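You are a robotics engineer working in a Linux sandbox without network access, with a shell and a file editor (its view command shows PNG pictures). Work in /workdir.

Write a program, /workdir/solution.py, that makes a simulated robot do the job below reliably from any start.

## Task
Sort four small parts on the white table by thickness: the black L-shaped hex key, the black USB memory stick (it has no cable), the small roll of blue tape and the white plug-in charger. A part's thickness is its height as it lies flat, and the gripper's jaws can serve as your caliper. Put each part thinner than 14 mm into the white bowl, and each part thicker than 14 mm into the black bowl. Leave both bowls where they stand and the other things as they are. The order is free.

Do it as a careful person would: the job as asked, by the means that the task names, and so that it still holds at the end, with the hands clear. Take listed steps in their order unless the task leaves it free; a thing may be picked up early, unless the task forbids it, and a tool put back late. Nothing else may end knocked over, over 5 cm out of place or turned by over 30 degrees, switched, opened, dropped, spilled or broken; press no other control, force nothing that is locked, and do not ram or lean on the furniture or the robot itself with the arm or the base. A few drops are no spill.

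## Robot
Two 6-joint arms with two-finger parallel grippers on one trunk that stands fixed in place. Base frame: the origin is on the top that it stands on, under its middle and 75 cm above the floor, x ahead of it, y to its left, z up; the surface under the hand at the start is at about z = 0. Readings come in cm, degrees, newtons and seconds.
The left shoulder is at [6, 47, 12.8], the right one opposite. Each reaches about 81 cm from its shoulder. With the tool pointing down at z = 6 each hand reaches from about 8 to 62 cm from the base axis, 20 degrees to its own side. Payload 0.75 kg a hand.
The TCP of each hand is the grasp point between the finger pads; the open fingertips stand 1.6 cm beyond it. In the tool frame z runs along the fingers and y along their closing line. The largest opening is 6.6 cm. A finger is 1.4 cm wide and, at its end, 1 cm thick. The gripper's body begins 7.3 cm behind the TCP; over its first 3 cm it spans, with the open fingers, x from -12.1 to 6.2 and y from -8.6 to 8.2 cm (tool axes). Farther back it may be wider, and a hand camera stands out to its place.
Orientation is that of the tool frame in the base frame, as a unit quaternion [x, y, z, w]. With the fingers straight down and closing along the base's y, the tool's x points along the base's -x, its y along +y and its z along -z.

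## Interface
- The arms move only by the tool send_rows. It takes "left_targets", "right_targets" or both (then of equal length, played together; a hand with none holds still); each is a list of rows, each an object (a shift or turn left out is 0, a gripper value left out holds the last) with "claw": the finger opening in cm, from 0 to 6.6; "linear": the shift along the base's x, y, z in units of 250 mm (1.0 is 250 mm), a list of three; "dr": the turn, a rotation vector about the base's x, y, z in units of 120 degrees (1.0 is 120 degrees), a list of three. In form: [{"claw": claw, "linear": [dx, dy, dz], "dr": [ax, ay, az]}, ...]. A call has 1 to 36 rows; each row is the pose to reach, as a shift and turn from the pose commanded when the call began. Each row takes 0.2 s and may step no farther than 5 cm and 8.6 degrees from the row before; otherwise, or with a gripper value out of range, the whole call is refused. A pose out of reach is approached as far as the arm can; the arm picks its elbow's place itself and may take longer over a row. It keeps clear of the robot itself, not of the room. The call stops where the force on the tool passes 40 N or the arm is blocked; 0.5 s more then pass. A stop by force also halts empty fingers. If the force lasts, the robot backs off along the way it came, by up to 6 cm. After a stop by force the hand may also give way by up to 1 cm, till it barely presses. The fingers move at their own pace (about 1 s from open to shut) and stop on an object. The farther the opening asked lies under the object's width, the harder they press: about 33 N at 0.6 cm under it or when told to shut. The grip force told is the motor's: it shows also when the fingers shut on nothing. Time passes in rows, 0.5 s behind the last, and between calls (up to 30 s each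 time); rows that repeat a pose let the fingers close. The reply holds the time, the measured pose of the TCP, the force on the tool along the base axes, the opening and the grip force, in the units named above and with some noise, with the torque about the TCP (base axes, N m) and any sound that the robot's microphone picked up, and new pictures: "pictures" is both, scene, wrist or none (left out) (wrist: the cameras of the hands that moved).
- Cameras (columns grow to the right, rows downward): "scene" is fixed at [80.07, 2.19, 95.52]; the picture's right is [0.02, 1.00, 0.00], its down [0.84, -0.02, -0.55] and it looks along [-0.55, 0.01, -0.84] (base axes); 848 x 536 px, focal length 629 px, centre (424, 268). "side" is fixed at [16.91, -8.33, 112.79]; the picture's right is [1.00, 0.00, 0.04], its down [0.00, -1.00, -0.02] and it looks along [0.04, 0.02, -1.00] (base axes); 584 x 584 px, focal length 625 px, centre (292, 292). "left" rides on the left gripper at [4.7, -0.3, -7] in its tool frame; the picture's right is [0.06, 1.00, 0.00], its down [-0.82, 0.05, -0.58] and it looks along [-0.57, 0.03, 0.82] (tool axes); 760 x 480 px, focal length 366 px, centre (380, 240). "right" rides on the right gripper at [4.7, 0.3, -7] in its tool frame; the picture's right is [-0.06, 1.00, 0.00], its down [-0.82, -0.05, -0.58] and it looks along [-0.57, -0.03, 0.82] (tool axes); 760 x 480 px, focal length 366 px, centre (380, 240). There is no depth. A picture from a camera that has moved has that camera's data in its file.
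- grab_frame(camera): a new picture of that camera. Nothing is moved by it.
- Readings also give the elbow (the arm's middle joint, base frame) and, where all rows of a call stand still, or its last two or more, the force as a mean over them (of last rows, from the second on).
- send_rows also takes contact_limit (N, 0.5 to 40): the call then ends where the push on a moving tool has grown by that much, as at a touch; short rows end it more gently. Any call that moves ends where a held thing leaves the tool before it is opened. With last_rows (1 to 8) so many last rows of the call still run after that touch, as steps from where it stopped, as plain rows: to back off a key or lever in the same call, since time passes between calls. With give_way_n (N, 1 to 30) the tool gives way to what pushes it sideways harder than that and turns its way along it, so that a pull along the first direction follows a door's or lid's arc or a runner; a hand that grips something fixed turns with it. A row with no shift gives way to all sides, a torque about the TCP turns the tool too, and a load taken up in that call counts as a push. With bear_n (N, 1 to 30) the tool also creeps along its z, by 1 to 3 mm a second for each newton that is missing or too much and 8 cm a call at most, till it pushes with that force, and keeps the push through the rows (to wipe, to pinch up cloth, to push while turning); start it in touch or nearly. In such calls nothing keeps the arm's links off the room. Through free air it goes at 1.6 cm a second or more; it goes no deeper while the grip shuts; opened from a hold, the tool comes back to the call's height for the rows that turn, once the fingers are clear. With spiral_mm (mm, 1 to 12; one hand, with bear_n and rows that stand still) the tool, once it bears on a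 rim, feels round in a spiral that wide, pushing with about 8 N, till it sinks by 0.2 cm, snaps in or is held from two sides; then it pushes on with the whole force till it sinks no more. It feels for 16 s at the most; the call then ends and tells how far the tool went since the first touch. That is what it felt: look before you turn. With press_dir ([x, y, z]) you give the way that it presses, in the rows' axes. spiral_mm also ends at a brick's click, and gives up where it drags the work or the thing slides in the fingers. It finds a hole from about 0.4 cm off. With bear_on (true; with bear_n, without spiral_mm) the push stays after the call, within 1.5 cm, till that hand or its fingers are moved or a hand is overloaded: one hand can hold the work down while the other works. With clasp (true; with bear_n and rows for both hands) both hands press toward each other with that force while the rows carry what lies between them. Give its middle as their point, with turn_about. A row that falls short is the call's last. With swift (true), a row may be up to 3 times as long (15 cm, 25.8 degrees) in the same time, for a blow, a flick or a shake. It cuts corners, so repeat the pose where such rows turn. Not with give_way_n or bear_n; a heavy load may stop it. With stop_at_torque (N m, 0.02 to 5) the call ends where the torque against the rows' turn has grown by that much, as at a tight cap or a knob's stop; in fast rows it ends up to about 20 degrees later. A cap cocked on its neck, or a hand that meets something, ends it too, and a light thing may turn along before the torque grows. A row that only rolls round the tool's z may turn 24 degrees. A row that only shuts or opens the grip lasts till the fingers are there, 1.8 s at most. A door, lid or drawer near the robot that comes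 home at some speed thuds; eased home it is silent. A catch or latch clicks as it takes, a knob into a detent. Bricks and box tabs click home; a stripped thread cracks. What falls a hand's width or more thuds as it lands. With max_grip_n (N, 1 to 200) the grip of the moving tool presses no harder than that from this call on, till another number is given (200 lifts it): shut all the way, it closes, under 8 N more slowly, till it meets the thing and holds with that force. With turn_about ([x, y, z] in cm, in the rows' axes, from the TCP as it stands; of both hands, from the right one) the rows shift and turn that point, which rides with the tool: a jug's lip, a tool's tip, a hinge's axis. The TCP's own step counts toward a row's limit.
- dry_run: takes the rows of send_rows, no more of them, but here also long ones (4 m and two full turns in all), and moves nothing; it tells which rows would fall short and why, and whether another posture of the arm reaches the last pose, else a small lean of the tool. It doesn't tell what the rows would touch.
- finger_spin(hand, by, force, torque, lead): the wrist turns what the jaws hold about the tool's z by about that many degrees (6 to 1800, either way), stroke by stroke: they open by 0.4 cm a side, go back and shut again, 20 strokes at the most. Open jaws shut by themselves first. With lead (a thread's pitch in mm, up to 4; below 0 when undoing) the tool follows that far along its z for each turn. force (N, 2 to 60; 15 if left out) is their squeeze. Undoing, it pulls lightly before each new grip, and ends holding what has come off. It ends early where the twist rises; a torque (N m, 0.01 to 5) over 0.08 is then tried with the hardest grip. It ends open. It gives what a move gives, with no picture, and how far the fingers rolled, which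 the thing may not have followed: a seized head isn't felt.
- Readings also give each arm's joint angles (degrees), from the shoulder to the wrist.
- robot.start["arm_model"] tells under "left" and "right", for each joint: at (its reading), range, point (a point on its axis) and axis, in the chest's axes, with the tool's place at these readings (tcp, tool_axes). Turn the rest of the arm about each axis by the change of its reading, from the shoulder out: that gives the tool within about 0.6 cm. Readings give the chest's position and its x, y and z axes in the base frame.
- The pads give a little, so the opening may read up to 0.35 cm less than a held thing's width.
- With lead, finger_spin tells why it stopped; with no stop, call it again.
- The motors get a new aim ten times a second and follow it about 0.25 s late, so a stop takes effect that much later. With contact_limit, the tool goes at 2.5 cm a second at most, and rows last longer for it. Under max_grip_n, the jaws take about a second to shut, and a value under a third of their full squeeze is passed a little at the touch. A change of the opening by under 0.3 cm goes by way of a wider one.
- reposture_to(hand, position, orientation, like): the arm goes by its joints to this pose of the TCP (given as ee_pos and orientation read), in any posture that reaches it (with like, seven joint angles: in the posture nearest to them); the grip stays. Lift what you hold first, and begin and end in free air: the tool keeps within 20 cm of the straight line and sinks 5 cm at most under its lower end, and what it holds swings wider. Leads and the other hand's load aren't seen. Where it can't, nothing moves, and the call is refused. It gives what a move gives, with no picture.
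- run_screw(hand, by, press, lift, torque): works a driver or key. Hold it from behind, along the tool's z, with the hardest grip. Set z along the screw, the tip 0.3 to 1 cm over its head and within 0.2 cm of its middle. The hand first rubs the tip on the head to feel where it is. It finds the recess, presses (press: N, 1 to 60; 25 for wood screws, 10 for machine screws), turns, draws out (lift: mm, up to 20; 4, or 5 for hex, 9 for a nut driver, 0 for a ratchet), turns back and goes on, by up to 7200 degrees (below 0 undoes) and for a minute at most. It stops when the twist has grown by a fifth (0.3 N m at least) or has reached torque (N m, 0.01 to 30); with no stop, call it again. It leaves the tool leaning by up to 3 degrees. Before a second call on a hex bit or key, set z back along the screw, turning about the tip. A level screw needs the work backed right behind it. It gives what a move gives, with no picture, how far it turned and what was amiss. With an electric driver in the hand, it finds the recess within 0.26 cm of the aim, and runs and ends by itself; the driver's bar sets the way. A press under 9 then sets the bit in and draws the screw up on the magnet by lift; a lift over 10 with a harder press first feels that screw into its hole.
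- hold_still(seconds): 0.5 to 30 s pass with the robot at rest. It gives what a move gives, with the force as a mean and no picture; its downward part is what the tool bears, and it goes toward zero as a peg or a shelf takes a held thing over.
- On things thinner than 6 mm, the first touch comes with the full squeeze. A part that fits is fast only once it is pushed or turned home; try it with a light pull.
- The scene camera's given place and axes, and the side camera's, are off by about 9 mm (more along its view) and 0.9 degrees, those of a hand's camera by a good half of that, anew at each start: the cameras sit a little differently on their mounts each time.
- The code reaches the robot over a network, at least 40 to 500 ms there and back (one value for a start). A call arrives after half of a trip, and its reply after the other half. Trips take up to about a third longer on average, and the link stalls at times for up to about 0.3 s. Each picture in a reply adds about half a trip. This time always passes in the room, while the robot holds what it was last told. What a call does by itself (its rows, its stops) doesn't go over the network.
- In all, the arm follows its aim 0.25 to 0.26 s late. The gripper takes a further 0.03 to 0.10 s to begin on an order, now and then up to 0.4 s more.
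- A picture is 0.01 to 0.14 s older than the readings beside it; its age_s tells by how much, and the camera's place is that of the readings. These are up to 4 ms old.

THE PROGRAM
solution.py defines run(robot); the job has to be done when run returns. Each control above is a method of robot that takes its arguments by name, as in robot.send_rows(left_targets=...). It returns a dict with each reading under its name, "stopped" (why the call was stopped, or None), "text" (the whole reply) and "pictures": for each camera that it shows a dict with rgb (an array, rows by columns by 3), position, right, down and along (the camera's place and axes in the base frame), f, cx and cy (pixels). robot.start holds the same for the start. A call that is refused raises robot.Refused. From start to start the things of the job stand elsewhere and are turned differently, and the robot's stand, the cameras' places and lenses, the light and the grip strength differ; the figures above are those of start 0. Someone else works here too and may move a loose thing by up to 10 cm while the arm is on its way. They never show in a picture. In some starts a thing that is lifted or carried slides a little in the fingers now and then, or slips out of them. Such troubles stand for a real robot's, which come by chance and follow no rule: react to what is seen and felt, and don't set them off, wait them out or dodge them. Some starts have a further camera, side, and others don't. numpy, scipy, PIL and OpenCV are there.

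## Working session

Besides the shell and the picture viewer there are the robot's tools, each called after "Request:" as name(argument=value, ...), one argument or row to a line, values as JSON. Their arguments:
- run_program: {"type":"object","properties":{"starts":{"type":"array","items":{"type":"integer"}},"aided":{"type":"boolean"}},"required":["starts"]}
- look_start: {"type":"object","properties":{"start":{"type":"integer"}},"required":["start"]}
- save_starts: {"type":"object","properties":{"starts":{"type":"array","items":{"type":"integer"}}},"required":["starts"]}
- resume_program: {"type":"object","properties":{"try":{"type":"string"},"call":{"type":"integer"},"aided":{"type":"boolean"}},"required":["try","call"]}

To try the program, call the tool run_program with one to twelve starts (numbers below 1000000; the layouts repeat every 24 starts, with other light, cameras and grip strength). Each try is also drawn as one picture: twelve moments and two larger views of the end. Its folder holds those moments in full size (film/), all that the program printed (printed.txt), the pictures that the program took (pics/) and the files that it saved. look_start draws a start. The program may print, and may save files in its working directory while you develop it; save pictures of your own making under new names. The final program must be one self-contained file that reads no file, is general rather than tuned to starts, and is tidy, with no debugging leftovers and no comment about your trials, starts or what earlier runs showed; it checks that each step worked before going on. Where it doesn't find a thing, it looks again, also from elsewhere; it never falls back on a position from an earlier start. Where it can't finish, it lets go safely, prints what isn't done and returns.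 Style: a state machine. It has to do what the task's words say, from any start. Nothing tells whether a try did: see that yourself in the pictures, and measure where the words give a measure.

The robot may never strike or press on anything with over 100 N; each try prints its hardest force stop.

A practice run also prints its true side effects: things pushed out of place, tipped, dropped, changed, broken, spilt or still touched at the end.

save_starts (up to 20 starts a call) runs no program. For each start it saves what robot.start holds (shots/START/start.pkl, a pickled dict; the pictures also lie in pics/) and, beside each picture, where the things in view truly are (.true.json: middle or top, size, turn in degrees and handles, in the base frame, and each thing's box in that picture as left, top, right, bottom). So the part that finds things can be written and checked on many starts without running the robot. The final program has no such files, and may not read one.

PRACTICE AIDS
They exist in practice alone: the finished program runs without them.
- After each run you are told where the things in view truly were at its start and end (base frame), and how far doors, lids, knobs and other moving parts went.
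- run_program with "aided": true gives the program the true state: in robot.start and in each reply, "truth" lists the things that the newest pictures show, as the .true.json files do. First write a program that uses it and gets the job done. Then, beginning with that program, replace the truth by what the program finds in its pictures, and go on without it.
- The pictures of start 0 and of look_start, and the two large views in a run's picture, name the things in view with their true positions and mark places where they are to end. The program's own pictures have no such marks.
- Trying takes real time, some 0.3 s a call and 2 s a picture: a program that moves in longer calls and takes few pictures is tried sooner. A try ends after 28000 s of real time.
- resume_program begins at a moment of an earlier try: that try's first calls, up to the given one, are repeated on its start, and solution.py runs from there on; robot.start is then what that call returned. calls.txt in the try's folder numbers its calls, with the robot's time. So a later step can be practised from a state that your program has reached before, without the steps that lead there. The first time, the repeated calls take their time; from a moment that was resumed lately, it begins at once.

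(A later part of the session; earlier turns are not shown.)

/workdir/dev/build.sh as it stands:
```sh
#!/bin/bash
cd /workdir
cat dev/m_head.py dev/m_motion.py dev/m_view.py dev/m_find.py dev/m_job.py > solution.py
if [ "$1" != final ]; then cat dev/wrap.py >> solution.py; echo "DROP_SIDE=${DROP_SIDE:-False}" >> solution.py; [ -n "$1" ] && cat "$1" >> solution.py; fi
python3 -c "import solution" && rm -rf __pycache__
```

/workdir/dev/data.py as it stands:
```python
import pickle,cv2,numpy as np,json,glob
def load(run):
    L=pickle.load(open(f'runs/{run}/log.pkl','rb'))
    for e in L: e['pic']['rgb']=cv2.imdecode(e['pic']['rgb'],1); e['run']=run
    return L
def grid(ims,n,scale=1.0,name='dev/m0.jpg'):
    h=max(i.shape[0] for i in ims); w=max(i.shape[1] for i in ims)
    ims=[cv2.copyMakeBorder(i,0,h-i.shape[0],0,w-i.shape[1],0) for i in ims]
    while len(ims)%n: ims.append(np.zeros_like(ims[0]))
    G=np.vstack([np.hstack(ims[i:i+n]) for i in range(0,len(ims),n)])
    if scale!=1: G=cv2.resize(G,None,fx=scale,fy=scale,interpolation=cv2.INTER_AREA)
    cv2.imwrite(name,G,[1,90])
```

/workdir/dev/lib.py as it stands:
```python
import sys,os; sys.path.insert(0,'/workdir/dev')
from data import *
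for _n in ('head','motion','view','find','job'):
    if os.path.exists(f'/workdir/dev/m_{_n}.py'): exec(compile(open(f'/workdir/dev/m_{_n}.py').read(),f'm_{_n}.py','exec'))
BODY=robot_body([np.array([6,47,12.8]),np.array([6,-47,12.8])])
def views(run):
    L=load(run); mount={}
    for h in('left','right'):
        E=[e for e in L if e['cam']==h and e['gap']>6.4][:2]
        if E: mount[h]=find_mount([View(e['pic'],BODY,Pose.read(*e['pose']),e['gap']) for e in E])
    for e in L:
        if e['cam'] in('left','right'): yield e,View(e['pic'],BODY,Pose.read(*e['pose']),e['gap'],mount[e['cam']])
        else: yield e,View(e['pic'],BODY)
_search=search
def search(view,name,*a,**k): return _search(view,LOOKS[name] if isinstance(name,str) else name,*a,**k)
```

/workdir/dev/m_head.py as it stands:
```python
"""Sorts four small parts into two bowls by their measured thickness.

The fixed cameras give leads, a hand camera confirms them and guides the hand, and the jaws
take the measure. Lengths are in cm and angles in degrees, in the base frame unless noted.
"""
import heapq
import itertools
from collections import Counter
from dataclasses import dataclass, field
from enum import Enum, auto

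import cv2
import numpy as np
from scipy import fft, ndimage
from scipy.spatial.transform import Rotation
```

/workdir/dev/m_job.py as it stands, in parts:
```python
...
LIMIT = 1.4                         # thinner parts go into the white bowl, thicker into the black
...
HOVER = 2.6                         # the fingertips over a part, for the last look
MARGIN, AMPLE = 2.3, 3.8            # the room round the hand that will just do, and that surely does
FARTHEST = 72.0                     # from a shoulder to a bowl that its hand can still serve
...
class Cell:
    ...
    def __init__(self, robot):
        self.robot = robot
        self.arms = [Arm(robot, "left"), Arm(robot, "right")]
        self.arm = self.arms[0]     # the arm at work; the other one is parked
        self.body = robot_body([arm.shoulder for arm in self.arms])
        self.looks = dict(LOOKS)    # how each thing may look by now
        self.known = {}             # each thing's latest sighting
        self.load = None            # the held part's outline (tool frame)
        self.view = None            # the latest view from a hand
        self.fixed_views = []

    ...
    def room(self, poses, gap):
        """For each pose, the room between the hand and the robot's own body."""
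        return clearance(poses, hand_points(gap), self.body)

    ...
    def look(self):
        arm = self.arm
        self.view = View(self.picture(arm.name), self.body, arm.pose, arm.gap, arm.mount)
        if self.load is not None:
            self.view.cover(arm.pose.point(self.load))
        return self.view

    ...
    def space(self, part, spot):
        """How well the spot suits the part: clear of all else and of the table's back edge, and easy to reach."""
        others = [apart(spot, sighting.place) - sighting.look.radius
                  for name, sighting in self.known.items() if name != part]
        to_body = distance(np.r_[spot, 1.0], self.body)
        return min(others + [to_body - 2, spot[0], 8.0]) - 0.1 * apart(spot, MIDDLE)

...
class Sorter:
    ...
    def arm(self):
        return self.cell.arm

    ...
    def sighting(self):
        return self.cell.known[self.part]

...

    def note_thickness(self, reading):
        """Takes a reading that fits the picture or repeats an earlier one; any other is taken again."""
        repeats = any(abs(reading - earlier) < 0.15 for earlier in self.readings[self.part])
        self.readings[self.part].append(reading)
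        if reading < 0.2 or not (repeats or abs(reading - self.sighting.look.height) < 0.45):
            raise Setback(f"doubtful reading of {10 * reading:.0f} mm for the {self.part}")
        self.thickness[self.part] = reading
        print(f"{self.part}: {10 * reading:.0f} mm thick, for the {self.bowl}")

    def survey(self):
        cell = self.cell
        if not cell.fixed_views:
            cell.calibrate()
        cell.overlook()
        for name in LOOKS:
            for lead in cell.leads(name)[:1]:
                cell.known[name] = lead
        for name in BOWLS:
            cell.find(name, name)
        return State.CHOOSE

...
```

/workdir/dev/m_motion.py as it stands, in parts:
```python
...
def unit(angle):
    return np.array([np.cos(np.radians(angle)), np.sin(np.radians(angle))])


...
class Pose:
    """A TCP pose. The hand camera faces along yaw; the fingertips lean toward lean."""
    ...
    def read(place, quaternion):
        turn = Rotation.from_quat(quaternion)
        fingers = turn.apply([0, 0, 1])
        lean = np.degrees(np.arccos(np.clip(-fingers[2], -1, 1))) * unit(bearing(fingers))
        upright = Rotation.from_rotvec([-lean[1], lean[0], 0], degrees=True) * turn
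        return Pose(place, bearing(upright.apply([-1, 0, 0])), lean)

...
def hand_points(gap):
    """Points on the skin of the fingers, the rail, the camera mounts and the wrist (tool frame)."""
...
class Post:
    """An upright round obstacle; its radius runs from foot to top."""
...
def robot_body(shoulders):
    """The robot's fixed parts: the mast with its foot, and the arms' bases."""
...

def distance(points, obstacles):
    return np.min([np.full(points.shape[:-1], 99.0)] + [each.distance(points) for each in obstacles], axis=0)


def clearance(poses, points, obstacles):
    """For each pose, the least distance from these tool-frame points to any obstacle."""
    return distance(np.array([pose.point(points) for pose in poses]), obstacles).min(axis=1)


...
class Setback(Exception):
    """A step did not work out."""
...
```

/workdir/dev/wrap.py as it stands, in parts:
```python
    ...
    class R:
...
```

```bash
cd /workdir && cat > dev/an_dry4.py <<'E'
from lib import *
import re,pickle
D=pickle.load(open('runs/021_start3/dry.pkl','rb')); rs=np.arange(19.5,1.9,-0.7); R=[]; T={}
for b,z,rel,lean,gap,n,t in D:
    m=re.search(r'row (\d+): ([^;]*)',t)
    if m:
        k=int(m.group(1))-1-n; r=rs[k]+.35 if k>=0 else 99; why=m.group(2)[-8:]
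    else: r=2; why='free'
    p=Pose(np.r_[r*unit(b),z],b+rel,lean*unit(b)); cl=clearance([p],hand_points(gap),BODY)[0]
    if why=="t's body" and r<99: R.append((p,gap,b,rel,lean))
    if gap>3 and r<99 and why=="t's body": T.setdefault((lean,z),[]).append('%d/%d:%.0f(%.1f)'%(b,rel,r,cl))
if __name__=='__main__':
    for k in sorted(T): print(k,' '.join(T[k]))
E
python3 dev/an_dry4.py
```

```text
(-24, 1.5) 0/0:4(-0.2) 0/45:8(0.2) 0/-90:9(0.5) 0/-45:8(0.2) 45/0:4(-0.2) 45/180:7(-0.4) 45/-90:9(0.5) 45/-45:8(0.2) 90/180:8(-0.8) 90/-90:9(0.5) 90/-45:8(0.2) 110/90:9(0.5) 110/180:9(-0.7)
(-24, 5) 0/0:5(0.3) 0/45:7(0.1) 0/-90:8(0.4) 0/-45:7(0.1) 45/0:5(0.3) 45/180:6(-0.9) 45/-90:8(0.4) 45/-45:7(0.1) 90/180:7(-1.4) 90/-90:8(0.4) 90/-45:7(0.1) 110/90:8(0.4) 110/180:8(-1.1) 110/-90:8(0.4)
(-24, 9.5) 0/45:6(0.9) 0/-90:7(0.3) 0/-45:6(0.9) 45/0:2(0.4) 45/180:4(-1.2) 45/-90:7(0.9) 45/-45:4(-0.1) 90/180:2(-0.9) 90/-90:7(0.1) 90/-45:5(0.4) 110/90:7(-1.0) 110/180:7(-0.8) 110/-90:7(-1.0)
(0, 1.5) 0/0:9(0.1) 0/45:9(0.5) 0/-90:11(-0.3) 0/-45:9(0.5) 45/0:9(0.8) 45/180:13(-0.6) 45/-90:11(-0.3) 45/-45:9(0.5) 90/180:14(-0.5) 90/-90:11(-0.3) 90/-45:9(0.5) 110/90:11(-0.3) 110/180:14(-0.1) 110/-90:11(-0.3)
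(0, 5) 0/0:7(0.2) 0/45:8(0.5) 0/-90:9(0.3) 0/-45:8(0.5) 45/0:7(0.2) 45/180:12(-0.1) 45/-90:9(0.2) 45/-45:8(0.5) 90/180:14(-0.3) 90/-90:9(-0.9) 90/-45:8(0.5) 110/90:11(-0.3) 110/180:14(-0.6) 110/-90:10(-0.9)
(0, 9.5) 0/0:5(0.2) 0/45:6(0.9) 0/-90:7(-0.3) 0/-45:6(0.9) 45/0:5(-0.7) 45/180:11(-0.6) 45/-90:7(-0.6) 45/-45:6(0.9) 90/180:12(-1.5) 90/-90:9(-1.0) 90/-45:7(-0.5) 110/90:10(-1.3) 110/180:14(-1.5) 110/-90:10(-1.3)
(0, 16) 0/0:3(0.3) 0/45:3(0.9) 0/-90:5(-0.3) 0/-45:2(0.5) 45/180:7(-0.5) 45/-90:6(-0.8) 45/-45:4(0.1) 90/180:5(0.4) 90/-90:8(0.3) 90/-45:7(0.1) 110/90:9(0.1) 110/180:7(0.2) 110/-90:10(-0.1)
(0, 29) 90/180:4(-0.8) 110/90:8(-0.2) 110/180:7(-0.7)
```

```bash
cd /workdir && python3 - <<'E'
p='dev/m_motion.py'; s=open(p).read()
s=s.replace('''def distance(points, obstacles):''','''def keep_out(shoulders):
    """What the hand has to stay clear of: the body, and a wider drum round each arm's base."""
    return robot_body(shoulders) + [Post(shoulder[:2], 11.5, 11.5, 8.5) for shoulder in shoulders]


def distance(points, obstacles):''')
open(p,'w').write(s)
p='dev/m_job.py'; s=open(p).read()
s=s.replace("MARGIN, AMPLE = 2.3, 3.8 ","MARGIN, AMPLE = 2.2, 3.0 ")
s=s.replace('''        self.body = robot_body([arm.shoulder for arm in self.arms])
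''','''        shoulders = [arm.shoulder for arm in self.arms]
        self.body, self.keep_out = robot_body(shoulders), keep_out(shoulders)
''')
s=s.replace("return clearance(poses, hand_points(gap), self.body)","return clearance(poses, hand_points(gap), self.keep_out)")
s=s.replace("to_body = distance(np.r_[spot, 1.0], self.body)","to_body = distance(np.r_[spot, 1.0], self.keep_out)")
open(p,'w').write(s)
E
dev/build.sh dev/x_tight.py
```

```text
(no output)
```

Request:
run_program(
  starts=[20,3,0,7],
  aided=true,
)

```text
start 20: the program ran to its end; ended at 402 s after 308 calls; force stops 0; side effects: none; picture: runs/022_start20/film.png
truly, at the start (base frame, cm): usb stick middle [11.7, -0.8, 0.5], turned 112.0 degrees; cereal bowl middle [31.7, -14.0, 3.4], turned 0.0 degrees; usb charger middle [12.3, 21.8, 1.2], turned -9.0 degrees; takeout bowl middle [42.7, 6.5, 3.5], turned -62.0 degrees; insulating tape middle [19.6, 4.1, 1.0], turned -136.0 degrees; hex key middle [5.8, -20.6, 0.3], turned 130.0 degrees; onion middle [46.7, -20.0, 3.9], turned 10.0 degrees; banana middle [44.5, 24.2, 1.6]; chilli middle [40.9, 32.8, 0.9], turned 0.0 degrees; paper cup middle [60.7, -18.0, 5.6], turned 0.0 degrees; marker pen middle [25.7, -38.0, 0.9], turned 0.0 degrees; raisin bagel middle [41.0, 44.3, 1.9]; dinner plate middle [53.7, -40.0, 1.3], turned 0.0 degrees
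truly, at the end (base frame, cm): usb stick middle [31.9, -13.7, 1.3], turned 48.0 degrees; cereal bowl middle [31.7, -14.0, 3.4], turned 0.0 degrees; usb charger middle [42.7, 5.2, 1.6], turned -57.0 degrees; takeout bowl middle [42.7, 6.5, 3.5], turned -62.0 degrees; insulating tape middle [42.4, 6.3, 3.8], turned -116.0 degrees; hex key middle [31.3, -13.7, 3.4], turned 54.0 degrees; potato middle [29.9, 55.9, 2.6], turned 70.0 degrees; marker pen middle [25.7, -38.0, 0.9], turned 0.0 degrees; raisin bagel middle [41.0, 44.3, 1.9]; chilli middle [40.9, 32.8, 0.9], turned 0.0 degrees; dinner plate middle [53.7, -40.0, 1.3], turned 0.0 degrees; wide usb plug middle [24.6, 68.8, 0.3], turned -140.0 degrees; banana middle [44.5, 24.2, 1.6]; onion middle [46.7, -20.0, 3.9], turned 10.0 degrees
harness put charger at [ 8.8 34.7] d 2.7 angle -113
charger: 24 mm thick, for the black bowl
harness skips tape
feel_top: the fingertips met nothing
tape: 19 mm thick, for the black bowl
harness skips USB stick
USB stick: 8 mm thick, for the white bowl
harness skips hex key
hex key: 5 mm thick, for the white bowl
all four parts are sorted
cpu 54 pics 43

start 3: the program ran to its end; ended at 563 s after 435 calls; force stops 0; side effects: none; picture: runs/022_start3/film.png
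truly, at the start (base frame, cm): usb stick middle [12.4, -19.0, 0.5], turned 71.0 degrees; cereal bowl middle [34.2, -29.0, 3.4], turned 59.0 degrees; usb charger middle [13.3, 5.2, 1.2], turned 19.0 degrees; takeout bowl middle [43.0, 7.8, 3.5], turned 14.0 degrees; insulating tape middle [24.2, 0.1, 1.0], turned -118.0 degrees; hex key middle [13.6, -27.7, 0.3], turned -150.0 degrees; raisin bagel middle [41.0, 44.3, 1.9]; potato middle [29.9, 55.9, 2.6], turned 70.0 degrees; marker pen middle [32.0, -41.6, 0.9], turned 0.0 degrees; chilli middle [40.9, 32.8, 0.9], turned 0.0 degrees; banana middle [44.5, 24.2, 1.6]; onion middle [53.0, -23.6, 3.9], turned 10.0 degrees; wide usb plug middle [24.6, 68.8, 0.3], turned -140.0 degrees; long usb cable middle [53.8, 77.0, 0.2]; dinner plate middle [60.0, -43.6, 1.3], turned 0.0 degrees
truly, at the end (base frame, cm): usb stick middle [34.6, -29.0, 1.3], turned 30.0 degrees; cereal bowl middle [34.2, -29.0, 3.4], turned 59.0 degrees; usb charger middle [44.1, 6.8, 1.6], turned 131.0 degrees; takeout bowl middle [43.0, 7.8, 3.5], turned 14.0 degrees; insulating tape middle [43.3, 10.6, 2.7], turned -79.0 degrees; hex key middle [33.6, -29.5, 2.6], turned 32.0 degrees; potato middle [29.9, 55.9, 2.6], turned 70.0 degrees; marker pen middle [32.0, -41.6, 0.9], turned 0.0 degrees; raisin bagel middle [41.0, 44.3, 1.9]; chilli middle [40.9, 32.8, 0.9], turned 0.0 degrees; wide usb plug middle [24.6, 68.8, 0.3], turned -140.0 degrees; banana middle [44.5, 24.2, 1.6]; dinner plate middle [60.0, -43.6, 1.3], turned 0.0 degrees; onion middle [53.0, -23.6, 3.9], turned 10.0 degrees
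harness put charger at [5.7 2.1] d 1.2 angle 4
feel_top: a move ended early: out of reach
charger: 22 mm thick, for the black bowl
harness put tape at [5.6 0. ] d 0.7 angle -0
tape: 15 mm thick, for the black bowl
harness put USB stick at [ 3.9 -5.9] d 2.2 angle 129
USB stick: 9 mm thick, for the white bowl
harness put hex key at [  9.7 -35.7] d 1.9 angle 140
hex key: 4 mm thick, for the white bowl
all four parts are sorted
cpu 83 pics 52

start 0: the program ran to its end; ended at 527 s after 352 calls; force stops 0; side effects: none; picture: runs/022_start0/film.png
truly, at the start (base frame, cm): usb stick middle [12.7, -24.9, 0.5], turned -52.0 degrees; cereal bowl middle [32.3, -24.8, 3.4], turned -9.0 degrees; usb charger middle [22.4, -5.9, 1.2], turned -150.0 degrees; takeout bowl middle [46.2, -4.1, 3.5], turned 100.0 degrees; insulating tape middle [5.9, -12.7, 1.0], turned -40.0 degrees; hex key middle [17.6, -36.8, 0.3], turned -45.0 degrees; potato middle [29.9, 45.9, 2.6], turned 70.0 degrees; wide usb plug middle [24.6, 58.8, 0.3], turned -140.0 degrees; raisin bagel middle [41.0, 34.3, 1.9]; marker pen middle [25.7, -48.0, 0.9], turned 0.0 degrees; onion middle [46.7, -30.0, 3.9], turned 10.0 degrees; chilli middle [40.9, 22.8, 0.9], turned 0.0 degrees; cross screwdriver middle [31.0, 76.0, 1.5], turned 8.0 degrees; dinner plate middle [53.7, -50.0, 1.3], turned 0.0 degrees; long usb cable middle [53.8, 67.0, 0.2]
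truly, at the end (base frame, cm): usb stick middle [32.0, -24.4, 1.3], turned -136.0 degrees; cereal bowl middle [32.3, -24.8, 3.4], turned -9.0 degrees; usb charger middle [45.3, -4.7, 1.6], turned -131.0 degrees; takeout bowl middle [46.2, -4.1, 3.5], turned 100.0 degrees; insulating tape middle [45.2, -4.6, 3.8], turned -75.0 degrees; hex key middle [12.9, -42.3, 0.3], turned -23.0 degrees; potato middle [29.9, 45.9, 2.6], turned 70.0 degrees; marker pen middle [25.7, -48.0, 0.9], turned 0.0 degrees; wide usb plug middle [24.6, 58.8, 0.3], turned -140.0 degrees; raisin bagel middle [41.0, 34.3, 1.9]; onion middle [46.7, -30.0, 3.9], turned 10.0 degrees; dinner plate middle [53.7, -50.0, 1.3], turned 0.0 degrees; chilli middle [40.9, 22.8, 0.9], turned 0.0 degrees; cross screwdriver middle [31.0, 76.0, 1.5], turned 8.0 degrees; long usb cable middle [53.8, 67.0, 0.2]; paper cup middle [60.7, -28.0, 5.6], turned 0.0 degrees
harness put charger at [ 5.9 -1.3] d 1.1 angle 41
charger: 23 mm thick, for the black bowl
harness put tape at [ 2.5 -6.1] d 1.7 angle 68
tape: 18 mm thick, for the black bowl
harness put USB stick at [  8.5 -36. ] d 1.3 angle 49
USB stick: 9 mm thick, for the white bowl
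find: the hex key was not found
find: the hex key was not found
find: the hex key was not found
find: the hex key was not found
find: the hex key was not found
not done: hex key
cpu 78 pics 52

start 7: the program ran to its end; ended at 358 s after 286 calls; force stops 0; side effects: none; picture: runs/022_start7/film.png
truly, at the start (base frame, cm): usb stick middle [9.9, -2.5, 0.5], turned 90.0 degrees; cereal bowl middle [28.3, -15.4, 3.4], turned 96.0 degrees; usb charger middle [22.6, 16.3, 1.2], turned -11.0 degrees; takeout bowl middle [39.1, 7.4, 3.5], turned -81.0 degrees; insulating tape middle [16.9, 3.9, 1.0], turned -75.0 degrees; hex key middle [15.5, -21.3, 0.3], turned 72.0 degrees; banana middle [44.5, 24.2, 1.6]; onion middle [49.3, -20.0, 3.9], turned 10.0 degrees; chilli middle [40.9, 32.8, 0.9], turned 0.0 degrees; marker pen middle [28.3, -38.0, 0.9], turned 0.0 degrees; paper cup middle [63.3, -18.0, 5.6], turned 0.0 degrees; raisin bagel middle [41.0, 44.3, 1.9]; dinner plate middle [56.3, -40.0, 1.3], turned 0.0 degrees
truly, at the end (base frame, cm): usb stick middle [28.9, -15.5, 1.3], turned 55.0 degrees; cereal bowl middle [28.3, -15.4, 3.4], turned 96.0 degrees; usb charger middle [39.5, 8.0, 1.6], turned -52.0 degrees; takeout bowl middle [39.1, 7.4, 3.5], turned -81.0 degrees; insulating tape middle [39.5, 8.8, 3.8], turned -56.0 degrees; hex key middle [27.0, -14.9, 3.2], turned 66.0 degrees; potato middle [29.9, 55.9, 2.6], turned 70.0 degrees; marker pen middle [28.3, -38.0, 0.9], turned 0.0 degrees; raisin bagel middle [41.0, 44.3, 1.9]; chilli middle [40.9, 32.8, 0.9], turned 0.0 degrees; wide usb plug middle [24.6, 68.8, 0.3], turned -140.0 degrees; dinner plate middle [56.3, -40.0, 1.3], turned 0.0 degrees; banana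 middle [44.5, 24.2, 1.6]; onion middle [49.3, -20.0, 3.9], turned 10.0 degrees
harness put charger at [12.  36.1] d 2.5 angle -127
charger: 22 mm thick, for the black bowl
harness skips tape
tape: 19 mm thick, for the black bowl
harness skips USB stick
USB stick: 9 mm thick, for the white bowl
harness skips hex key
hex key: 5 mm thick, for the white bowl
all four parts are sorted
cpu 57 pics 40
```

```bash
cd /workdir && cat > dev/mv.py <<'E'
from lib import *
for run in sys.argv[1:]:
    L=load(run); last={}
    for e in L:
        for n in ('hex key','usb stick','insulating tape','usb charger','cereal bowl','takeout bowl','marker pen'):
            t=e['truth'].get(n)
            if not t: continue
            c=np.array(t['centre'])
            if n in last and np.linalg.norm(c-last[n][0])>(1.5 if 'bowl' in n or 'marker' in n else 2.5) and c[2]<(4 if 'bowl' in n else 1.25) and last[n][0][2]<4: print(run,'p%d'%e['i'],e['tag'],e['part'],':',n,last[n][0][:2],'%.0f'%last[n][1],'->',c[:2],'%.0f'%t['yaw'])
            last[n]=(c,t['yaw'])
E
OMP_NUM_THREADS=1 python3 dev/mv.py 022_start0 022_start20 022_start7; grep -B22 -A1 "met nothing" runs/022_start20/trace.txt | cut -c1-110
```

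```text
022_start0 p9 find charger : usb charger [22.4 -5.9] -150 -> [ 6.  -2.6] -150
022_start0 p12 find charger : usb charger [ 6.  -2.6] -150 -> [12.2 -2.7] -150
022_start0 p21 find tape : insulating tape [  5.9 -12.7] -40 -> [ 2.8 -6.8] -40
022_start0 p30 find USB stick : hex key [ 17.6 -36.8] -45 -> [ 12.9 -42.3] -23
022_start0 p30 find USB stick : usb stick [ 12.7 -24.9] -52 -> [ 10.2 -36.6] -51
022_start0 p33 find USB stick : usb stick [ 10.2 -36.6] -51 -> [ 11.1 -30.9] -51
022_start20 p9 find charger : usb charger [12.3 21.8] -9 -> [ 9.4 33.8] -9
022_start20 p12 find charger : usb charger [ 9.4 33.8] -9 -> [10.6 27.7] -9
022_start20 p22 find tape : insulating tape [19.6  4.1] -136 -> [20.  -1.2] -136
022_start7 p9 find charger : usb charger [22.6 16.3] -11 -> [12.3 34.8] -11
022_start7 p12 find charger : usb charger [12.3 34.8] -11 -> [15.3 29.6] -11
      #127 t186 l [18.48, 8.03, 16.06] g6.59 F[6.0, -17.0, 3.0] 
    p19 wrist tape: [L0 1.00 s1.00 e[0.0, 0.4]]
APPROACH tape #128 t186
      #130 t188 l [20.87, 7.35, 11.9] g6.59 F[0.0, -4.0, 6.0] 
    p20 track blue: [1.00 s1.00 d[0.1, 0.0]]
      #132 t191 l [21.96, 5.11, 7.42] g3.59 F[-0.0, -3.0, 5.0] 
    p21 track blue: [1.00 s0.87 d[0.2, -0.0]]
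    grasp left pt[2.3, 0.8] roll-1 tilt(0, 0) gap3.6 cost0.0
FEEL_TOP tape #133 t191
      #134 t192 l [21.98, 5.16, 7.31] g0.02 F[-1.0, 2.0, 4.0] 
      #135 t194 l [22.12, 5.32, 6.63] g0.02 F[1.0, -3.0, 6.0] 
      #136 t195 l [22.1, 5.3, 6.06] g0.02 F[1.0, -4.0, 6.0] 
      #137 t196 l [22.12, 5.32, 5.34] g0.02 F[1.0, -2.0, 5.0] 
      #138 t197 l [22.14, 5.3, 4.63] g0.02 F[0.0, -3.0, 6.0] 
      #139 t198 l [22.16, 5.22, 4.25] g0.02 F[1.0, -2.0, 6.0] 
      #140 t199 l [22.13, 5.29, 3.99] g0.02 F[1.0, -2.0, 6.0] 
      #141 t200 l [22.12, 5.3, 3.74] g0.02 F[2.0, -2.0, 6.0] 
      #142 t201 l [22.09, 5.33, 3.32] g0.02 F[2.0, -1.0, 5.0] 
      #143 t202 l [22.12, 5.3, 3.06] g0.02 F[2.0, -3.0, 6.0] 
      #144 t203 l [22.09, 5.32, 2.79] g0.02 F[1.0, -3.0, 6.0] 
      #145 t204 l [22.09, 5.37, 2.42] g0.02 F[2.0, -2.0, 6.0] 
      #146 t205 l [22.1, 5.4, 2.15] g0.02 F[2.0, -4.0, 5.0] 
  SETBACK the fingertips met nothing
RECOVER tape #146 t205
```

```bash
cd /workdir && python3 - <<'E'
p='dev/m_job.py'; s=open(p).read()
a=s.index('    def note_thickness(self'); b=s.index('    def survey(self')
s=s[:a]+'''    def note_thickness(self, reading):
        """Takes a clear reading that fits the picture, or one that an upright hand repeats; else a setback."""
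        clear = abs(reading - LIMIT) > 0.25 and abs(reading - self.sighting.look.height) < 0.45
        upright = np.hypot(*self.grasp.tilt) < 16
        repeats = upright and any(abs(reading - earlier) < 0.15 for earlier in self.readings[self.part])
        self.readings[self.part].append(reading)
        if reading < 0.2 or not (clear or repeats):
            raise Setback(f"doubtful reading of {10 * reading:.0f} mm for the {self.part}")
        self.thickness[self.part] = reading
        print(f"{self.part}: {10 * reading:.0f} mm thick, for the {self.bowl}")

'''+s[b:]
open(p,'w').write(s)
E
cat > dev/chk.py <<'E'
E
rm dev/chk.py; dev/build.sh
```

```text
(no output)
```

Request:
run_program(
  starts=[96,97,98,99,100,101,102,103,104,105,106,107],
  aided=true,
)

```text
start 96: the program ran to its end; ended at 342 s after 222 calls; force stops 0; side effects: none; picture: runs/023_start96/film.png
truly, at the start (base frame, cm): usb stick middle [12.7, -24.9, 0.5], turned -52.0 degrees; cereal bowl middle [32.3, -24.8, 3.4], turned -9.0 degrees; usb charger middle [22.4, -5.9, 1.2], turned -150.0 degrees; takeout bowl middle [46.2, -4.1, 3.5], turned 100.0 degrees; insulating tape middle [5.9, -12.7, 1.0], turned -40.0 degrees; hex key middle [17.6, -36.8, 0.3], turned -45.0 degrees; potato middle [29.9, 45.9, 2.6], turned 70.0 degrees; marker pen middle [25.7, -48.0, 0.9], turned 0.0 degrees; raisin bagel middle [41.0, 34.3, 1.9]; onion middle [46.7, -30.0, 3.9], turned 10.0 degrees; wide usb plug middle [24.6, 58.8, 0.3], turned -140.0 degrees; dinner plate middle [53.7, -50.0, 1.3], turned 0.0 degrees; chilli middle [40.9, 22.8, 0.9], turned 0.0 degrees; long usb cable middle [53.8, 67.0, 0.2]; paper cup middle [60.7, -28.0, 5.6], turned 0.0 degrees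; cross screwdriver middle [31.0, 76.0, 1.5], turned 8.0 degrees
truly, at the end (base frame, cm): usb stick middle [32.0, -25.0, 1.3], turned -131.0 degrees; cereal bowl middle [32.3, -24.8, 3.4], turned -9.0 degrees; usb charger middle [45.7, -4.5, 1.6], turned -132.0 degrees; takeout bowl middle [46.2, -4.1, 3.5], turned 100.0 degrees; insulating tape middle [45.4, -4.0, 3.8], turned -79.0 degrees; hex key middle [32.9, -23.1, 2.9], turned -35.0 degrees; potato middle [29.9, 45.9, 2.6], turned 70.0 degrees; marker pen middle [25.7, -48.0, 0.9], turned 0.0 degrees; wide usb plug middle [24.6, 58.8, 0.3], turned -140.0 degrees; raisin bagel middle [41.0, 34.3, 1.9]; onion middle [46.7, -30.0, 3.9], turned 10.0 degrees; dinner plate middle [53.7, -50.0, 1.3], turned 0.0 degrees; chilli middle [40.9, 22.8, 0.9], turned 0.0 degrees; cross screwdriver middle [31.0, 76.0, 1.5], turned 8.0 degrees; long usb cable middle [53.8, 67.0, 0.2]; paper cup middle [60.7, -28.0, 5.6], turned 0.0 degrees
charger: 24 mm thick, for the black bowl
tape: 19 mm thick, for the black bowl
USB stick: 9 mm thick, for the white bowl
hex key: 4 mm thick, for the white bowl
all four parts are sorted
cpu 29 pics 32

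start 97: the program ran to its end; ended at 275 s after 243 calls; force stops 0; side effects: none; picture: runs/023_start97/film.png
truly, at the start (base frame, cm): usb stick middle [27.0, -16.5, 0.5], turned 18.0 degrees; cereal bowl middle [43.2, -17.1, 3.4], turned -176.0 degrees; usb charger middle [27.0, 15.6, 1.2], turned -70.0 degrees; takeout bowl middle [42.4, 7.6, 3.5], turned 83.0 degrees; insulating tape middle [18.9, 2.3, 1.0], turned 136.0 degrees; hex key middle [23.3, -27.9, 0.3], turned 55.0 degrees; marker pen middle [36.0, -38.0, 0.9], turned 0.0 degrees; onion middle [57.0, -20.0, 3.9], turned 10.0 degrees; banana middle [44.5, 24.2, 1.6]; chilli middle [40.9, 32.8, 0.9], turned 0.0 degrees; dinner plate middle [64.0, -40.0, 1.3], turned 0.0 degrees; paper cup middle [71.0, -18.0, 5.6], turned 0.0 degrees
truly, at the end (base frame, cm): usb stick middle [43.7, -16.9, 1.3], turned 37.0 degrees; cereal bowl middle [43.2, -17.1, 3.4], turned -176.0 degrees; usb charger middle [42.9, 7.2, 1.6], turned -51.0 degrees; takeout bowl middle [42.4, 7.6, 3.5], turned 83.0 degrees; insulating tape middle [42.5, 8.4, 3.8], turned 156.0 degrees; hex key middle [42.5, -16.9, 2.6], turned 34.0 degrees; potato middle [29.9, 55.9, 2.6], turned 70.0 degrees; raisin bagel middle [41.0, 44.3, 1.9]; marker pen middle [36.0, -38.0, 0.9], turned 0.0 degrees; chilli middle [40.9, 32.8, 0.9], turned 0.0 degrees; wide usb plug middle [24.6, 68.8, 0.3], turned -140.0 degrees; banana middle [44.5, 24.2, 1.6]; dinner plate middle [64.0, -40.0, 1.3], turned 0.0 degrees
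approach: the charger is no longer in sight
charger: 24 mm thick, for the black bowl
tape: 19 mm thick, for the black bowl
USB stick: 9 mm thick, for the white bowl
hex key: 5 mm thick, for the white bowl
all four parts are sorted
cpu 30 pics 37

start 98: the program ran to its end; ended at 334 s after 221 calls; force stops 0; side effects: none; picture: runs/023_start98/film.png
truly, at the start (base frame, cm): usb stick middle [11.8, -1.9, 0.5], turned 73.0 degrees; cereal bowl middle [24.9, -14.2, 3.4], turned 73.0 degrees; usb charger middle [13.5, 18.6, 1.2], turned -159.0 degrees; takeout bowl middle [40.2, 8.3, 3.5], turned -3.0 degrees; insulating tape middle [10.5, 7.3, 1.0], turned -120.0 degrees; hex key middle [10.5, -19.4, 0.3], turned -91.0 degrees; banana middle [44.5, 24.2, 1.6]; onion middle [49.2, -20.0, 3.9], turned 10.0 degrees; chilli middle [40.9, 32.8, 0.9], turned 0.0 degrees; marker pen middle [28.2, -38.0, 0.9], turned 0.0 degrees; paper cup middle [63.2, -18.0, 5.6], turned 0.0 degrees; raisin bagel middle [41.0, 44.3, 1.9]; dinner plate middle [56.2, -40.0, 1.3], turned 0.0 degrees
truly, at the end (base frame, cm): usb stick middle [24.0, -13.6, 1.3], turned 59.0 degrees; cereal bowl middle [24.9, -14.2, 3.4], turned 73.0 degrees; usb charger middle [40.4, 7.6, 1.6], turned -50.0 degrees; takeout bowl middle [40.2, 8.3, 3.5], turned -3.0 degrees; insulating tape middle [40.7, 8.6, 3.8], turned -80.0 degrees; hex key middle [26.1, -14.2, 2.8], turned -108.0 degrees; potato middle [29.9, 55.9, 2.6], turned 70.0 degrees; marker pen middle [28.2, -38.0, 0.9], turned 0.0 degrees; raisin bagel middle [41.0, 44.3, 1.9]; chilli middle [40.9, 32.8, 0.9], turned 0.0 degrees; wide usb plug middle [24.6, 68.8, 0.3], turned -140.0 degrees; dinner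 plate middle [56.2, -40.0, 1.3], turned 0.0 degrees; banana middle [44.5, 24.2, 1.6]; onion middle [49.2, -20.0, 3.9], turned 10.0 degrees
charger: 24 mm thick, for the black bowl
tape: 19 mm thick, for the black bowl
USB stick: 9 mm thick, for the white bowl
hex key: 5 mm thick, for the white bowl
all four parts are sorted
cpu 27 pics 33

start 99: the program ran to its end; ended at 253 s after 218 calls; force stops 0; side effects: none; picture: runs/023_start99/film.png
truly, at the start (base frame, cm): usb stick middle [12.4, -19.0, 0.5], turned 71.0 degrees; cereal bowl middle [34.2, -29.0, 3.4], turned 59.0 degrees; usb charger middle [13.3, 5.2, 1.2], turned 19.0 degrees; takeout bowl middle [43.0, 7.8, 3.5], turned 14.0 degrees; insulating tape middle [24.2, 0.1, 1.0], turned -118.0 degrees; hex key middle [13.6, -27.7, 0.3], turned -150.0 degrees; potato middle [29.9, 55.9, 2.6], turned 70.0 degrees; raisin bagel middle [41.0, 44.3, 1.9]; marker pen middle [32.0, -41.6, 0.9], turned 0.0 degrees; chilli middle [40.9, 32.8, 0.9], turned 0.0 degrees; onion middle [53.0, -23.6, 3.9], turned 10.0 degrees; wide usb plug middle [24.6, 68.8, 0.3], turned -140.0 degrees; banana middle [44.5, 24.2, 1.6]
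truly, at the end (base frame, cm): usb stick middle [34.8, -29.1, 1.3], turned 37.0 degrees; cereal bowl middle [34.2, -29.0, 3.4], turned 59.0 degrees; usb charger middle [43.9, 7.6, 1.6], turned -50.0 degrees; takeout bowl middle [43.0, 7.8, 3.5], turned 14.0 degrees; insulating tape middle [43.3, 7.7, 3.8], turned -95.0 degrees; hex key middle [34.1, -27.7, 3.5], turned -148.0 degrees; potato middle [29.9, 55.9, 2.6], turned 70.0 degrees; marker pen middle [32.0, -41.6, 0.9], turned 0.0 degrees; raisin bagel middle [41.0, 44.3, 1.9]; chilli middle [40.9, 32.8, 0.9], turned 0.0 degrees; wide usb plug middle [24.6, 68.8, 0.3], turned -140.0 degrees; banana middle [44.5, 24.2, 1.6]; dinner plate middle [60.0, -43.6, 1.3], turned 0.0 degrees; onion middle [53.0, -23.6, 3.9], turned 10.0 degrees
charger: 23 mm thick, for the black bowl
tape: 18 mm thick, for the black bowl
USB stick: 9 mm thick, for the white bowl
hex key: 4 mm thick, for the white bowl
all four parts are sorted
cpu 28 pics 31

start 100: the program ran to its end; ended at 295 s after 212 calls; force stops 0; side effects: none; picture: runs/023_start100/film.png
truly, at the start (base frame, cm): usb stick middle [13.3, -18.6, 0.5], turned 100.0 degrees; cereal bowl middle [31.2, -25.8, 3.4], turned 87.0 degrees; usb charger middle [14.0, 0.4, 1.2], turned 137.0 degrees; takeout bowl middle [43.6, -2.1, 3.5], turned 99.0 degrees; insulating tape middle [18.6, -8.9, 1.0], turned 69.0 degrees; hex key middle [11.8, -35.1, 0.3], turned 14.0 degrees; raisin bagel middle [41.0, 39.3, 1.9]; potato middle [29.9, 50.9, 2.6], turned 70.0 degrees; marker pen middle [27.2, -43.0, 0.9], turned 0.0 degrees; onion middle [48.2, -25.0, 3.9], turned 10.0 degrees; chilli middle [40.9, 27.8, 0.9], turned 0.0 degrees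; wide usb plug middle [24.6, 63.8, 0.3], turned -140.0 degrees; dinner plate middle [55.2, -45.0, 1.3], turned 0.0 degrees; banana middle [44.5, 19.2, 1.6]; long usb cable middle [53.8, 72.0, 0.2]; paper cup middle [62.2, -23.0, 5.6], turned 0.0 degrees
truly, at the end (base frame, cm): usb stick middle [31.6, -25.5, 1.3], turned 39.0 degrees; cereal bowl middle [31.2, -25.8, 3.4], turned 87.0 degrees; usb charger middle [43.9, -1.3, 1.6], turned 49.0 degrees; takeout bowl middle [43.6, -2.1, 3.5], turned 99.0 degrees; insulating tape middle [43.8, -2.7, 3.8], turned 47.0 degrees; hex key middle [31.2, -24.8, 2.6], turned -45.0 degrees; potato middle [29.9, 50.9, 2.6], turned 70.0 degrees; marker pen middle [27.2, -43.0, 0.9], turned 0.0 degrees; raisin bagel middle [41.0, 39.3, 1.9]; wide usb plug middle [24.6, 63.8, 0.3], turned -140.0 degrees; chilli middle [40.9, 27.8, 0.9], turned 0.0 degrees; dinner plate middle [55.2, -45.0, 1.3], turned 0.0 degrees; onion middle [48.2, -25.0, 3.9], turned 10.0 degrees; banana middle [44.5, 19.2, 1.6]; cross screwdriver middle [31.0, 81.0, 1.5], turned 8.0 degrees; long usb cable middle [53.8, 72.0, 0.2]
charger: 24 mm thick, for the black bowl
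tape: 19 mm thick, for the black bowl
USB stick: 9 mm thick, for the white bowl
hex key: 4 mm thick, for the white bowl
all four parts are sorted
cpu 30 pics 31

start 101: the program ran to its end; ended at 276 s after 219 calls; force stops 0; side effects: none; picture: runs/023_start101/film.png
truly, at the start (base frame, cm): usb stick middle [18.5, -14.9, 0.5], turned -95.0 degrees; cereal bowl middle [30.8, -14.0, 3.4], turned 0.0 degrees; usb charger middle [9.1, 7.9, 1.2], turned -40.0 degrees; takeout bowl middle [39.0, 8.7, 3.5], turned -151.0 degrees; insulating tape middle [9.6, -5.1, 1.0], turned 85.0 degrees; hex key middle [17.0, -32.0, 0.3], turned -167.0 degrees; marker pen middle [24.8, -38.0, 0.9], turned 0.0 degrees; onion middle [45.8, -20.0, 3.9], turned 10.0 degrees; banana middle [44.5, 24.2, 1.6]; chilli middle [40.9, 32.8, 0.9], turned 0.0 degrees; dinner plate middle [52.8, -40.0, 1.3], turned 0.0 degrees; paper cup middle [59.8, -18.0, 5.6], turned 0.0 degrees
truly, at the end (base frame, cm): usb stick middle [31.0, -14.6, 1.3], turned -127.0 degrees; cereal bowl middle [30.8, -14.0, 3.4], turned 0.0 degrees; usb charger middle [39.9, 8.4, 1.6], turned -48.0 degrees; takeout bowl middle [39.0, 8.7, 3.5], turned -151.0 degrees; insulating tape middle [39.4, 8.8, 3.8], turned 106.0 degrees; hex key middle [31.7, -14.3, 3.1], turned -101.0 degrees; potato middle [29.9, 55.9, 2.6], turned 70.0 degrees; marker pen middle [24.8, -38.0, 0.9], turned 0.0 degrees; raisin bagel middle [41.0, 44.3, 1.9]; chilli middle [40.9, 32.8, 0.9], turned 0.0 degrees; dinner plate middle [52.8, -40.0, 1.3], turned 0.0 degrees; wide usb plug middle [24.6, 68.8, 0.3], turned -140.0 degrees; banana middle [44.5, 24.2, 1.6]; onion middle [45.8, -20.0, 3.9],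 turned 10.0 degrees
charger: 24 mm thick, for the black bowl
tape: 18 mm thick, for the black bowl
USB stick: 9 mm thick, for the white bowl
hex key: 5 mm thick, for the white bowl
all four parts are sorted
cpu 26 pics 31

start 102: the program ran to its end; ended at 320 s after 220 calls; force stops 0; side effects: none; picture: runs/023_start102/film.png
truly, at the start (base frame, cm): usb stick middle [22.4, -8.5, 0.5], turned -151.0 degrees; cereal bowl middle [40.8, -18.5, 3.4], turned 0.0 degrees; usb charger middle [18.0, 15.3, 1.2], turned 169.0 degrees; takeout bowl middle [52.0, 8.6, 3.5], turned -20.0 degrees; insulating tape middle [31.9, -0.2, 1.0], turned 118.0 degrees; hex key middle [13.6, -18.2, 0.3], turned 11.0 degrees; banana middle [44.5, 24.2, 1.6]; marker pen middle [35.1, -38.0, 0.9], turned 0.0 degrees; chilli middle [40.9, 32.8, 0.9], turned 0.0 degrees; onion middle [56.1, -20.0, 3.9], turned 10.0 degrees; raisin bagel middle [41.0, 44.3, 1.9]
truly, at the end (base frame, cm): usb stick middle [40.4, -18.7, 1.3], turned -139.0 degrees; cereal bowl middle [40.8, -18.5, 3.4], turned 0.0 degrees; usb charger middle [50.9, 11.1, 1.6], turned 141.0 degrees; takeout bowl middle [52.0, 9.3, 3.5], turned -23.0 degrees; insulating tape middle [52.4, 10.3, 3.8], turned 133.0 degrees; hex key middle [40.5, -19.2, 3.5], turned 37.0 degrees; potato middle [29.9, 55.9, 2.6], turned 70.0 degrees; raisin bagel middle [41.0, 44.3, 1.9]; marker pen middle [35.1, -38.0, 0.9], turned 0.0 degrees; chilli middle [40.9, 32.8, 0.9], turned 0.0 degrees; banana middle [44.5, 24.2, 1.6]; dinner plate middle [63.1, -40.0, 1.3], turned 0.0 degrees
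charger: 23 mm thick, for the black bowl
tape: 18 mm thick, for the black bowl
USB stick: 9 mm thick, for the white bowl
hex key: 4 mm thick, for the white bowl
all four parts are sorted
cpu 25 pics 31

start 103: the program ran to its end; ended at 291 s after 238 calls; force stops 0; side effects: none; picture: runs/023_start103/film.png
truly, at the start (base frame, cm): usb stick middle [9.9, -2.5, 0.5], turned 90.0 degrees; cereal bowl middle [28.3, -15.4, 3.4], turned 96.0 degrees; usb charger middle [22.6, 16.3, 1.2], turned -11.0 degrees; takeout bowl middle [39.1, 7.4, 3.5], turned -81.0 degrees; insulating tape middle [16.9, 3.9, 1.0], turned -75.0 degrees; hex key middle [15.5, -21.3, 0.3], turned 72.0 degrees; banana middle [44.5, 24.2, 1.6]; onion middle [49.3, -20.0, 3.9], turned 10.0 degrees; marker pen middle [28.3, -38.0, 0.9], turned 0.0 degrees; chilli middle [40.9, 32.8, 0.9], turned 0.0 degrees; paper cup middle [63.3, -18.0, 5.6], turned 0.0 degrees; dinner plate middle [56.3, -40.0, 1.3], turned 0.0 degrees; raisin bagel middle [41.0, 44.3, 1.9]
truly, at the end (base frame, cm): usb stick middle [28.7, -15.6, 1.3], turned 55.0 degrees; cereal bowl middle [28.3, -15.4, 3.4], turned 96.0 degrees; usb charger middle [39.9, 7.6, 1.6], turned -53.0 degrees; takeout bowl middle [39.1, 7.4, 3.5], turned -81.0 degrees; insulating tape middle [39.0, 8.5, 3.8], turned -60.0 degrees; hex key middle [26.9, -15.4, 2.8], turned 54.0 degrees; potato middle [29.9, 55.9, 2.6], turned 70.0 degrees; marker pen middle [28.3, -38.0, 0.9], turned 0.0 degrees; raisin bagel middle [41.0, 44.3, 1.9]; chilli middle [40.9, 32.8, 0.9], turned 0.0 degrees; wide usb plug middle [24.6, 68.8, 0.3], turned -140.0 degrees; banana middle [44.5, 24.2, 1.6]; dinner plate middle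 [56.3, -40.0, 1.3], turned 0.0 degrees; onion middle [49.3, -20.0, 3.9], turned 10.0 degrees
approach: the charger is no longer in sight
charger: 23 mm thick, for the black bowl
tape: 19 mm thick, for the black bowl
USB stick: 8 mm thick, for the white bowl
hex key: 5 mm thick, for the white bowl
all four parts are sorted
cpu 26 pics 35

start 104: the program ran to its end; ended at 282 s after 216 calls; force stops 0; side effects: none; picture: runs/023_start104/film.png
truly, at the start (base frame, cm): usb stick middle [12.3, -14.6, 0.5], turned -167.0 degrees; cereal bowl middle [37.8, -15.2, 3.4], turned -178.0 degrees; usb charger middle [21.2, 6.3, 1.2], turned -76.0 degrees; takeout bowl middle [38.8, 8.6, 3.5], turned 2.0 degrees; insulating tape middle [12.2, -6.3, 1.0], turned -10.0 degrees; hex key middle [25.8, -35.1, 0.3], turned 169.0 degrees; marker pen middle [32.0, -41.5, 0.9], turned 0.0 degrees; onion middle [53.0, -23.5, 3.9], turned 10.0 degrees; dinner plate middle [60.0, -43.5, 1.3], turned 0.0 degrees; banana middle [44.5, 24.2, 1.6]; paper cup middle [67.0, -21.5, 5.6], turned 0.0 degrees; chilli middle [40.9, 32.8, 0.9], turned 0.0 degrees
truly, at the end (base frame, cm): usb stick middle [37.4, -15.2, 1.3], turned -131.0 degrees; cereal bowl middle [37.8, -15.2, 3.4], turned -178.0 degrees; usb charger middle [40.2, 8.3, 1.6], turned -50.0 degrees; takeout bowl middle [38.8, 8.6, 3.5], turned 2.0 degrees; insulating tape middle [39.4, 8.8, 3.8], turned 13.0 degrees; hex key middle [38.5, -15.1, 2.6], turned -129.0 degrees; marker pen middle [32.0, -41.5, 0.9], turned 0.0 degrees; potato middle [29.9, 55.9, 2.6], turned 70.0 degrees; raisin bagel middle [41.0, 44.3, 1.9]; chilli middle [40.9, 32.8, 0.9], turned 0.0 degrees; banana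 middle [44.5, 24.2, 1.6]; dinner plate middle [60.0, -43.5, 1.3], turned 0.0 degrees; onion middle [53.0, -23.5, 3.9], turned 10.0 degrees
charger: 23 mm thick, for the black bowl
tape: 18 mm thick, for the black bowl
USB stick: 8 mm thick, for the white bowl
hex key: 5 mm thick, for the white bowl
all four parts are sorted
cpu 24 pics 31

start 105: the program ran to its end; ended at 260 s after 222 calls; force stops 0; side effects: none; picture: runs/023_start105/film.png
truly, at the start (base frame, cm): usb stick middle [18.1, -25.0, 0.5], turned -77.0 degrees; cereal bowl middle [38.1, -17.1, 3.4], turned 85.0 degrees; usb charger middle [19.8, 4.8, 1.2], turned -162.0 degrees; takeout bowl middle [39.2, 8.4, 3.5], turned -72.0 degrees; insulating tape middle [17.0, -2.4, 1.0], turned 177.0 degrees; hex key middle [26.9, -33.9, 0.3], turned -153.0 degrees; potato middle [29.9, 55.9, 2.6], turned 70.0 degrees; raisin bagel middle [41.0, 44.3, 1.9]; marker pen middle [32.0, -42.5, 0.9], turned 0.0 degrees; chilli middle [40.9, 32.8, 0.9], turned 0.0 degrees; wide usb plug middle [24.6, 68.8, 0.3], turned -140.0 degrees; banana middle [44.5, 24.2, 1.6]; onion middle [53.0, -24.5, 3.9], turned 10.0 degrees
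truly, at the end (base frame, cm): usb stick middle [37.6, -17.2, 1.3], turned -132.0 degrees; cereal bowl middle [38.1, -17.1, 3.4], turned 85.0 degrees; usb charger middle [40.0, 8.2, 1.6], turned -56.0 degrees; takeout bowl middle [39.2, 8.4, 3.5], turned -72.0 degrees; insulating tape middle [39.5, 9.5, 3.8], turned -168.0 degrees; hex key middle [38.6, -17.1, 2.6], turned -131.0 degrees; potato middle [29.9, 55.9, 2.6], turned 70.0 degrees; marker pen middle [32.0, -42.5, 0.9], turned 0.0 degrees; raisin bagel middle [41.0, 44.3, 1.9]; chilli middle [40.9, 32.8, 0.9], turned 0.0 degrees; wide usb plug middle [24.6, 68.8, 0.3], turned -140.0 degrees; banana middle [44.5, 24.2, 1.6]; dinner plate middle [60.0, -44.5, 1.3], turned 0.0 degrees; onion middle [53.0, -24.5, 3.9], turned 10.0 degrees
charger: 24 mm thick, for the black bowl
tape: 19 mm thick, for the black bowl
USB stick: 8 mm thick, for the white bowl
hex key: 5 mm thick, for the white bowl
all four parts are sorted
cpu 26 pics 33

start 106: the program ran to its end; ended at 267 s after 211 calls; force stops 0; side effects: none; picture: runs/023_start106/film.png
truly, at the start (base frame, cm): usb stick middle [6.5, -17.2, 0.5], turned 46.0 degrees; cereal bowl middle [26.3, -28.5, 3.4], turned 87.0 degrees; usb charger middle [8.4, 6.7, 1.2], turned 103.0 degrees; takeout bowl middle [44.6, 2.4, 3.5], turned 22.0 degrees; insulating tape middle [14.1, -5.8, 1.0], turned -98.0 degrees; hex key middle [6.0, -29.2, 0.3], turned 141.0 degrees; potato middle [29.9, 50.9, 2.6], turned 70.0 degrees; raisin bagel middle [41.0, 39.3, 1.9]; marker pen middle [28.6, -43.0, 0.9], turned 0.0 degrees; wide usb plug middle [24.6, 63.8, 0.3], turned -140.0 degrees; chilli middle [40.9, 27.8, 0.9], turned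 0.0 degrees; onion middle [49.6, -25.0, 3.9], turned 10.0 degrees; banana middle [44.5, 19.2, 1.6]
truly, at the end (base frame, cm): usb stick middle [26.8, -28.5, 1.3], turned 47.0 degrees; cereal bowl middle [26.3, -28.5, 3.4], turned 87.0 degrees; usb charger middle [43.6, 2.0, 1.6], turned 134.0 degrees; takeout bowl middle [44.6, 2.4, 3.5], turned 22.0 degrees; insulating tape middle [43.8, 2.3, 3.8], turned -77.0 degrees; hex key middle [25.5, -27.8, 3.1], turned 46.0 degrees; potato middle [29.9, 50.9, 2.6], turned 70.0 degrees; marker pen middle [28.6, -43.0, 0.9], turned 0.0 degrees; raisin bagel middle [41.0, 39.3, 1.9]; wide usb plug middle [24.6, 63.8, 0.3], turned -140.0 degrees; chilli middle [40.9, 27.8, 0.9], turned 0.0 degrees; dinner plate middle [56.6, -45.0, 1.3], turned 0.0 degrees; onion middle [49.6, -25.0, 3.9], turned 10.0 degrees; banana middle [44.5, 19.2, 1.6]; cross screwdriver middle [31.0, 81.0, 1.5], turned 8.0 degrees; long usb cable middle [53.8, 72.0, 0.2]
charger: 23 mm thick, for the black bowl
tape: 18 mm thick, for the black bowl
USB stick: 9 mm thick, for the white bowl
hex key: 5 mm thick, for the white bowl
all four parts are sorted
cpu 27 pics 31

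start 107: the program ran to its end; ended at 320 s after 211 calls; force stops 0; side effects: none; picture: runs/023_start107/film.png
truly, at the start (base frame, cm): usb stick middle [12.4, -9.3, 0.5], turned -11.0 degrees; cereal bowl middle [40.8, -14.0, 3.4], turned 0.0 degrees; usb charger middle [22.7, 16.7, 1.2], turned 133.0 degrees; takeout bowl middle [53.9, 10.5, 3.5], turned 178.0 degrees; insulating tape middle [14.0, 0.2, 1.0], turned -4.0 degrees; hex key middle [16.6, -18.2, 0.3], turned -1.0 degrees; marker pen middle [34.8, -38.0, 0.9], turned 0.0 degrees; banana middle [44.5, 24.2, 1.6]; onion middle [55.8, -20.0, 3.9], turned 10.0 degrees; chilli middle [40.9, 32.8, 0.9], turned 0.0 degrees
truly, at the end (base frame, cm): usb stick middle [40.6, -13.6, 1.3], turned 47.0 degrees; cereal bowl middle [40.8, -14.0, 3.4], turned 0.0 degrees; usb charger middle [52.4, 11.0, 1.6], turned 147.0 degrees; takeout bowl middle [53.8, 10.5, 3.5], turned 178.0 degrees; insulating tape middle [53.3, 10.3, 3.8], turned 26.0 degrees; hex key middle [40.9, -14.9, 3.6], turned 34.0 degrees; potato middle [29.9, 55.9, 2.6], turned 70.0 degrees; raisin bagel middle [41.0, 44.3, 1.9]; marker pen middle [34.8, -38.0, 0.9], turned 0.0 degrees; chilli middle [40.9, 32.8, 0.9], turned 0.0 degrees; wide usb plug middle [24.6, 68.8, 0.3], turned -140.0 degrees; banana middle [44.5, 24.2, 1.6]; dinner plate middle [62.8, -40.0, 1.3], turned 0.0 degrees; onion middle [55.8, -20.0, 3.9], turned 10.0 degrees
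truly, parts that move: clamp release lever turns from 0 (shut) to 20 (open) degrees: -0 at the start, -0 to -0 on the way, -0 at the end
charger: 24 mm thick, for the black bowl
tape: 19 mm thick, for the black bowl
USB stick: 9 mm thick, for the white bowl
hex key: 5 mm thick, for the white bowl
all four parts are sorted
cpu 24 pics 31
```

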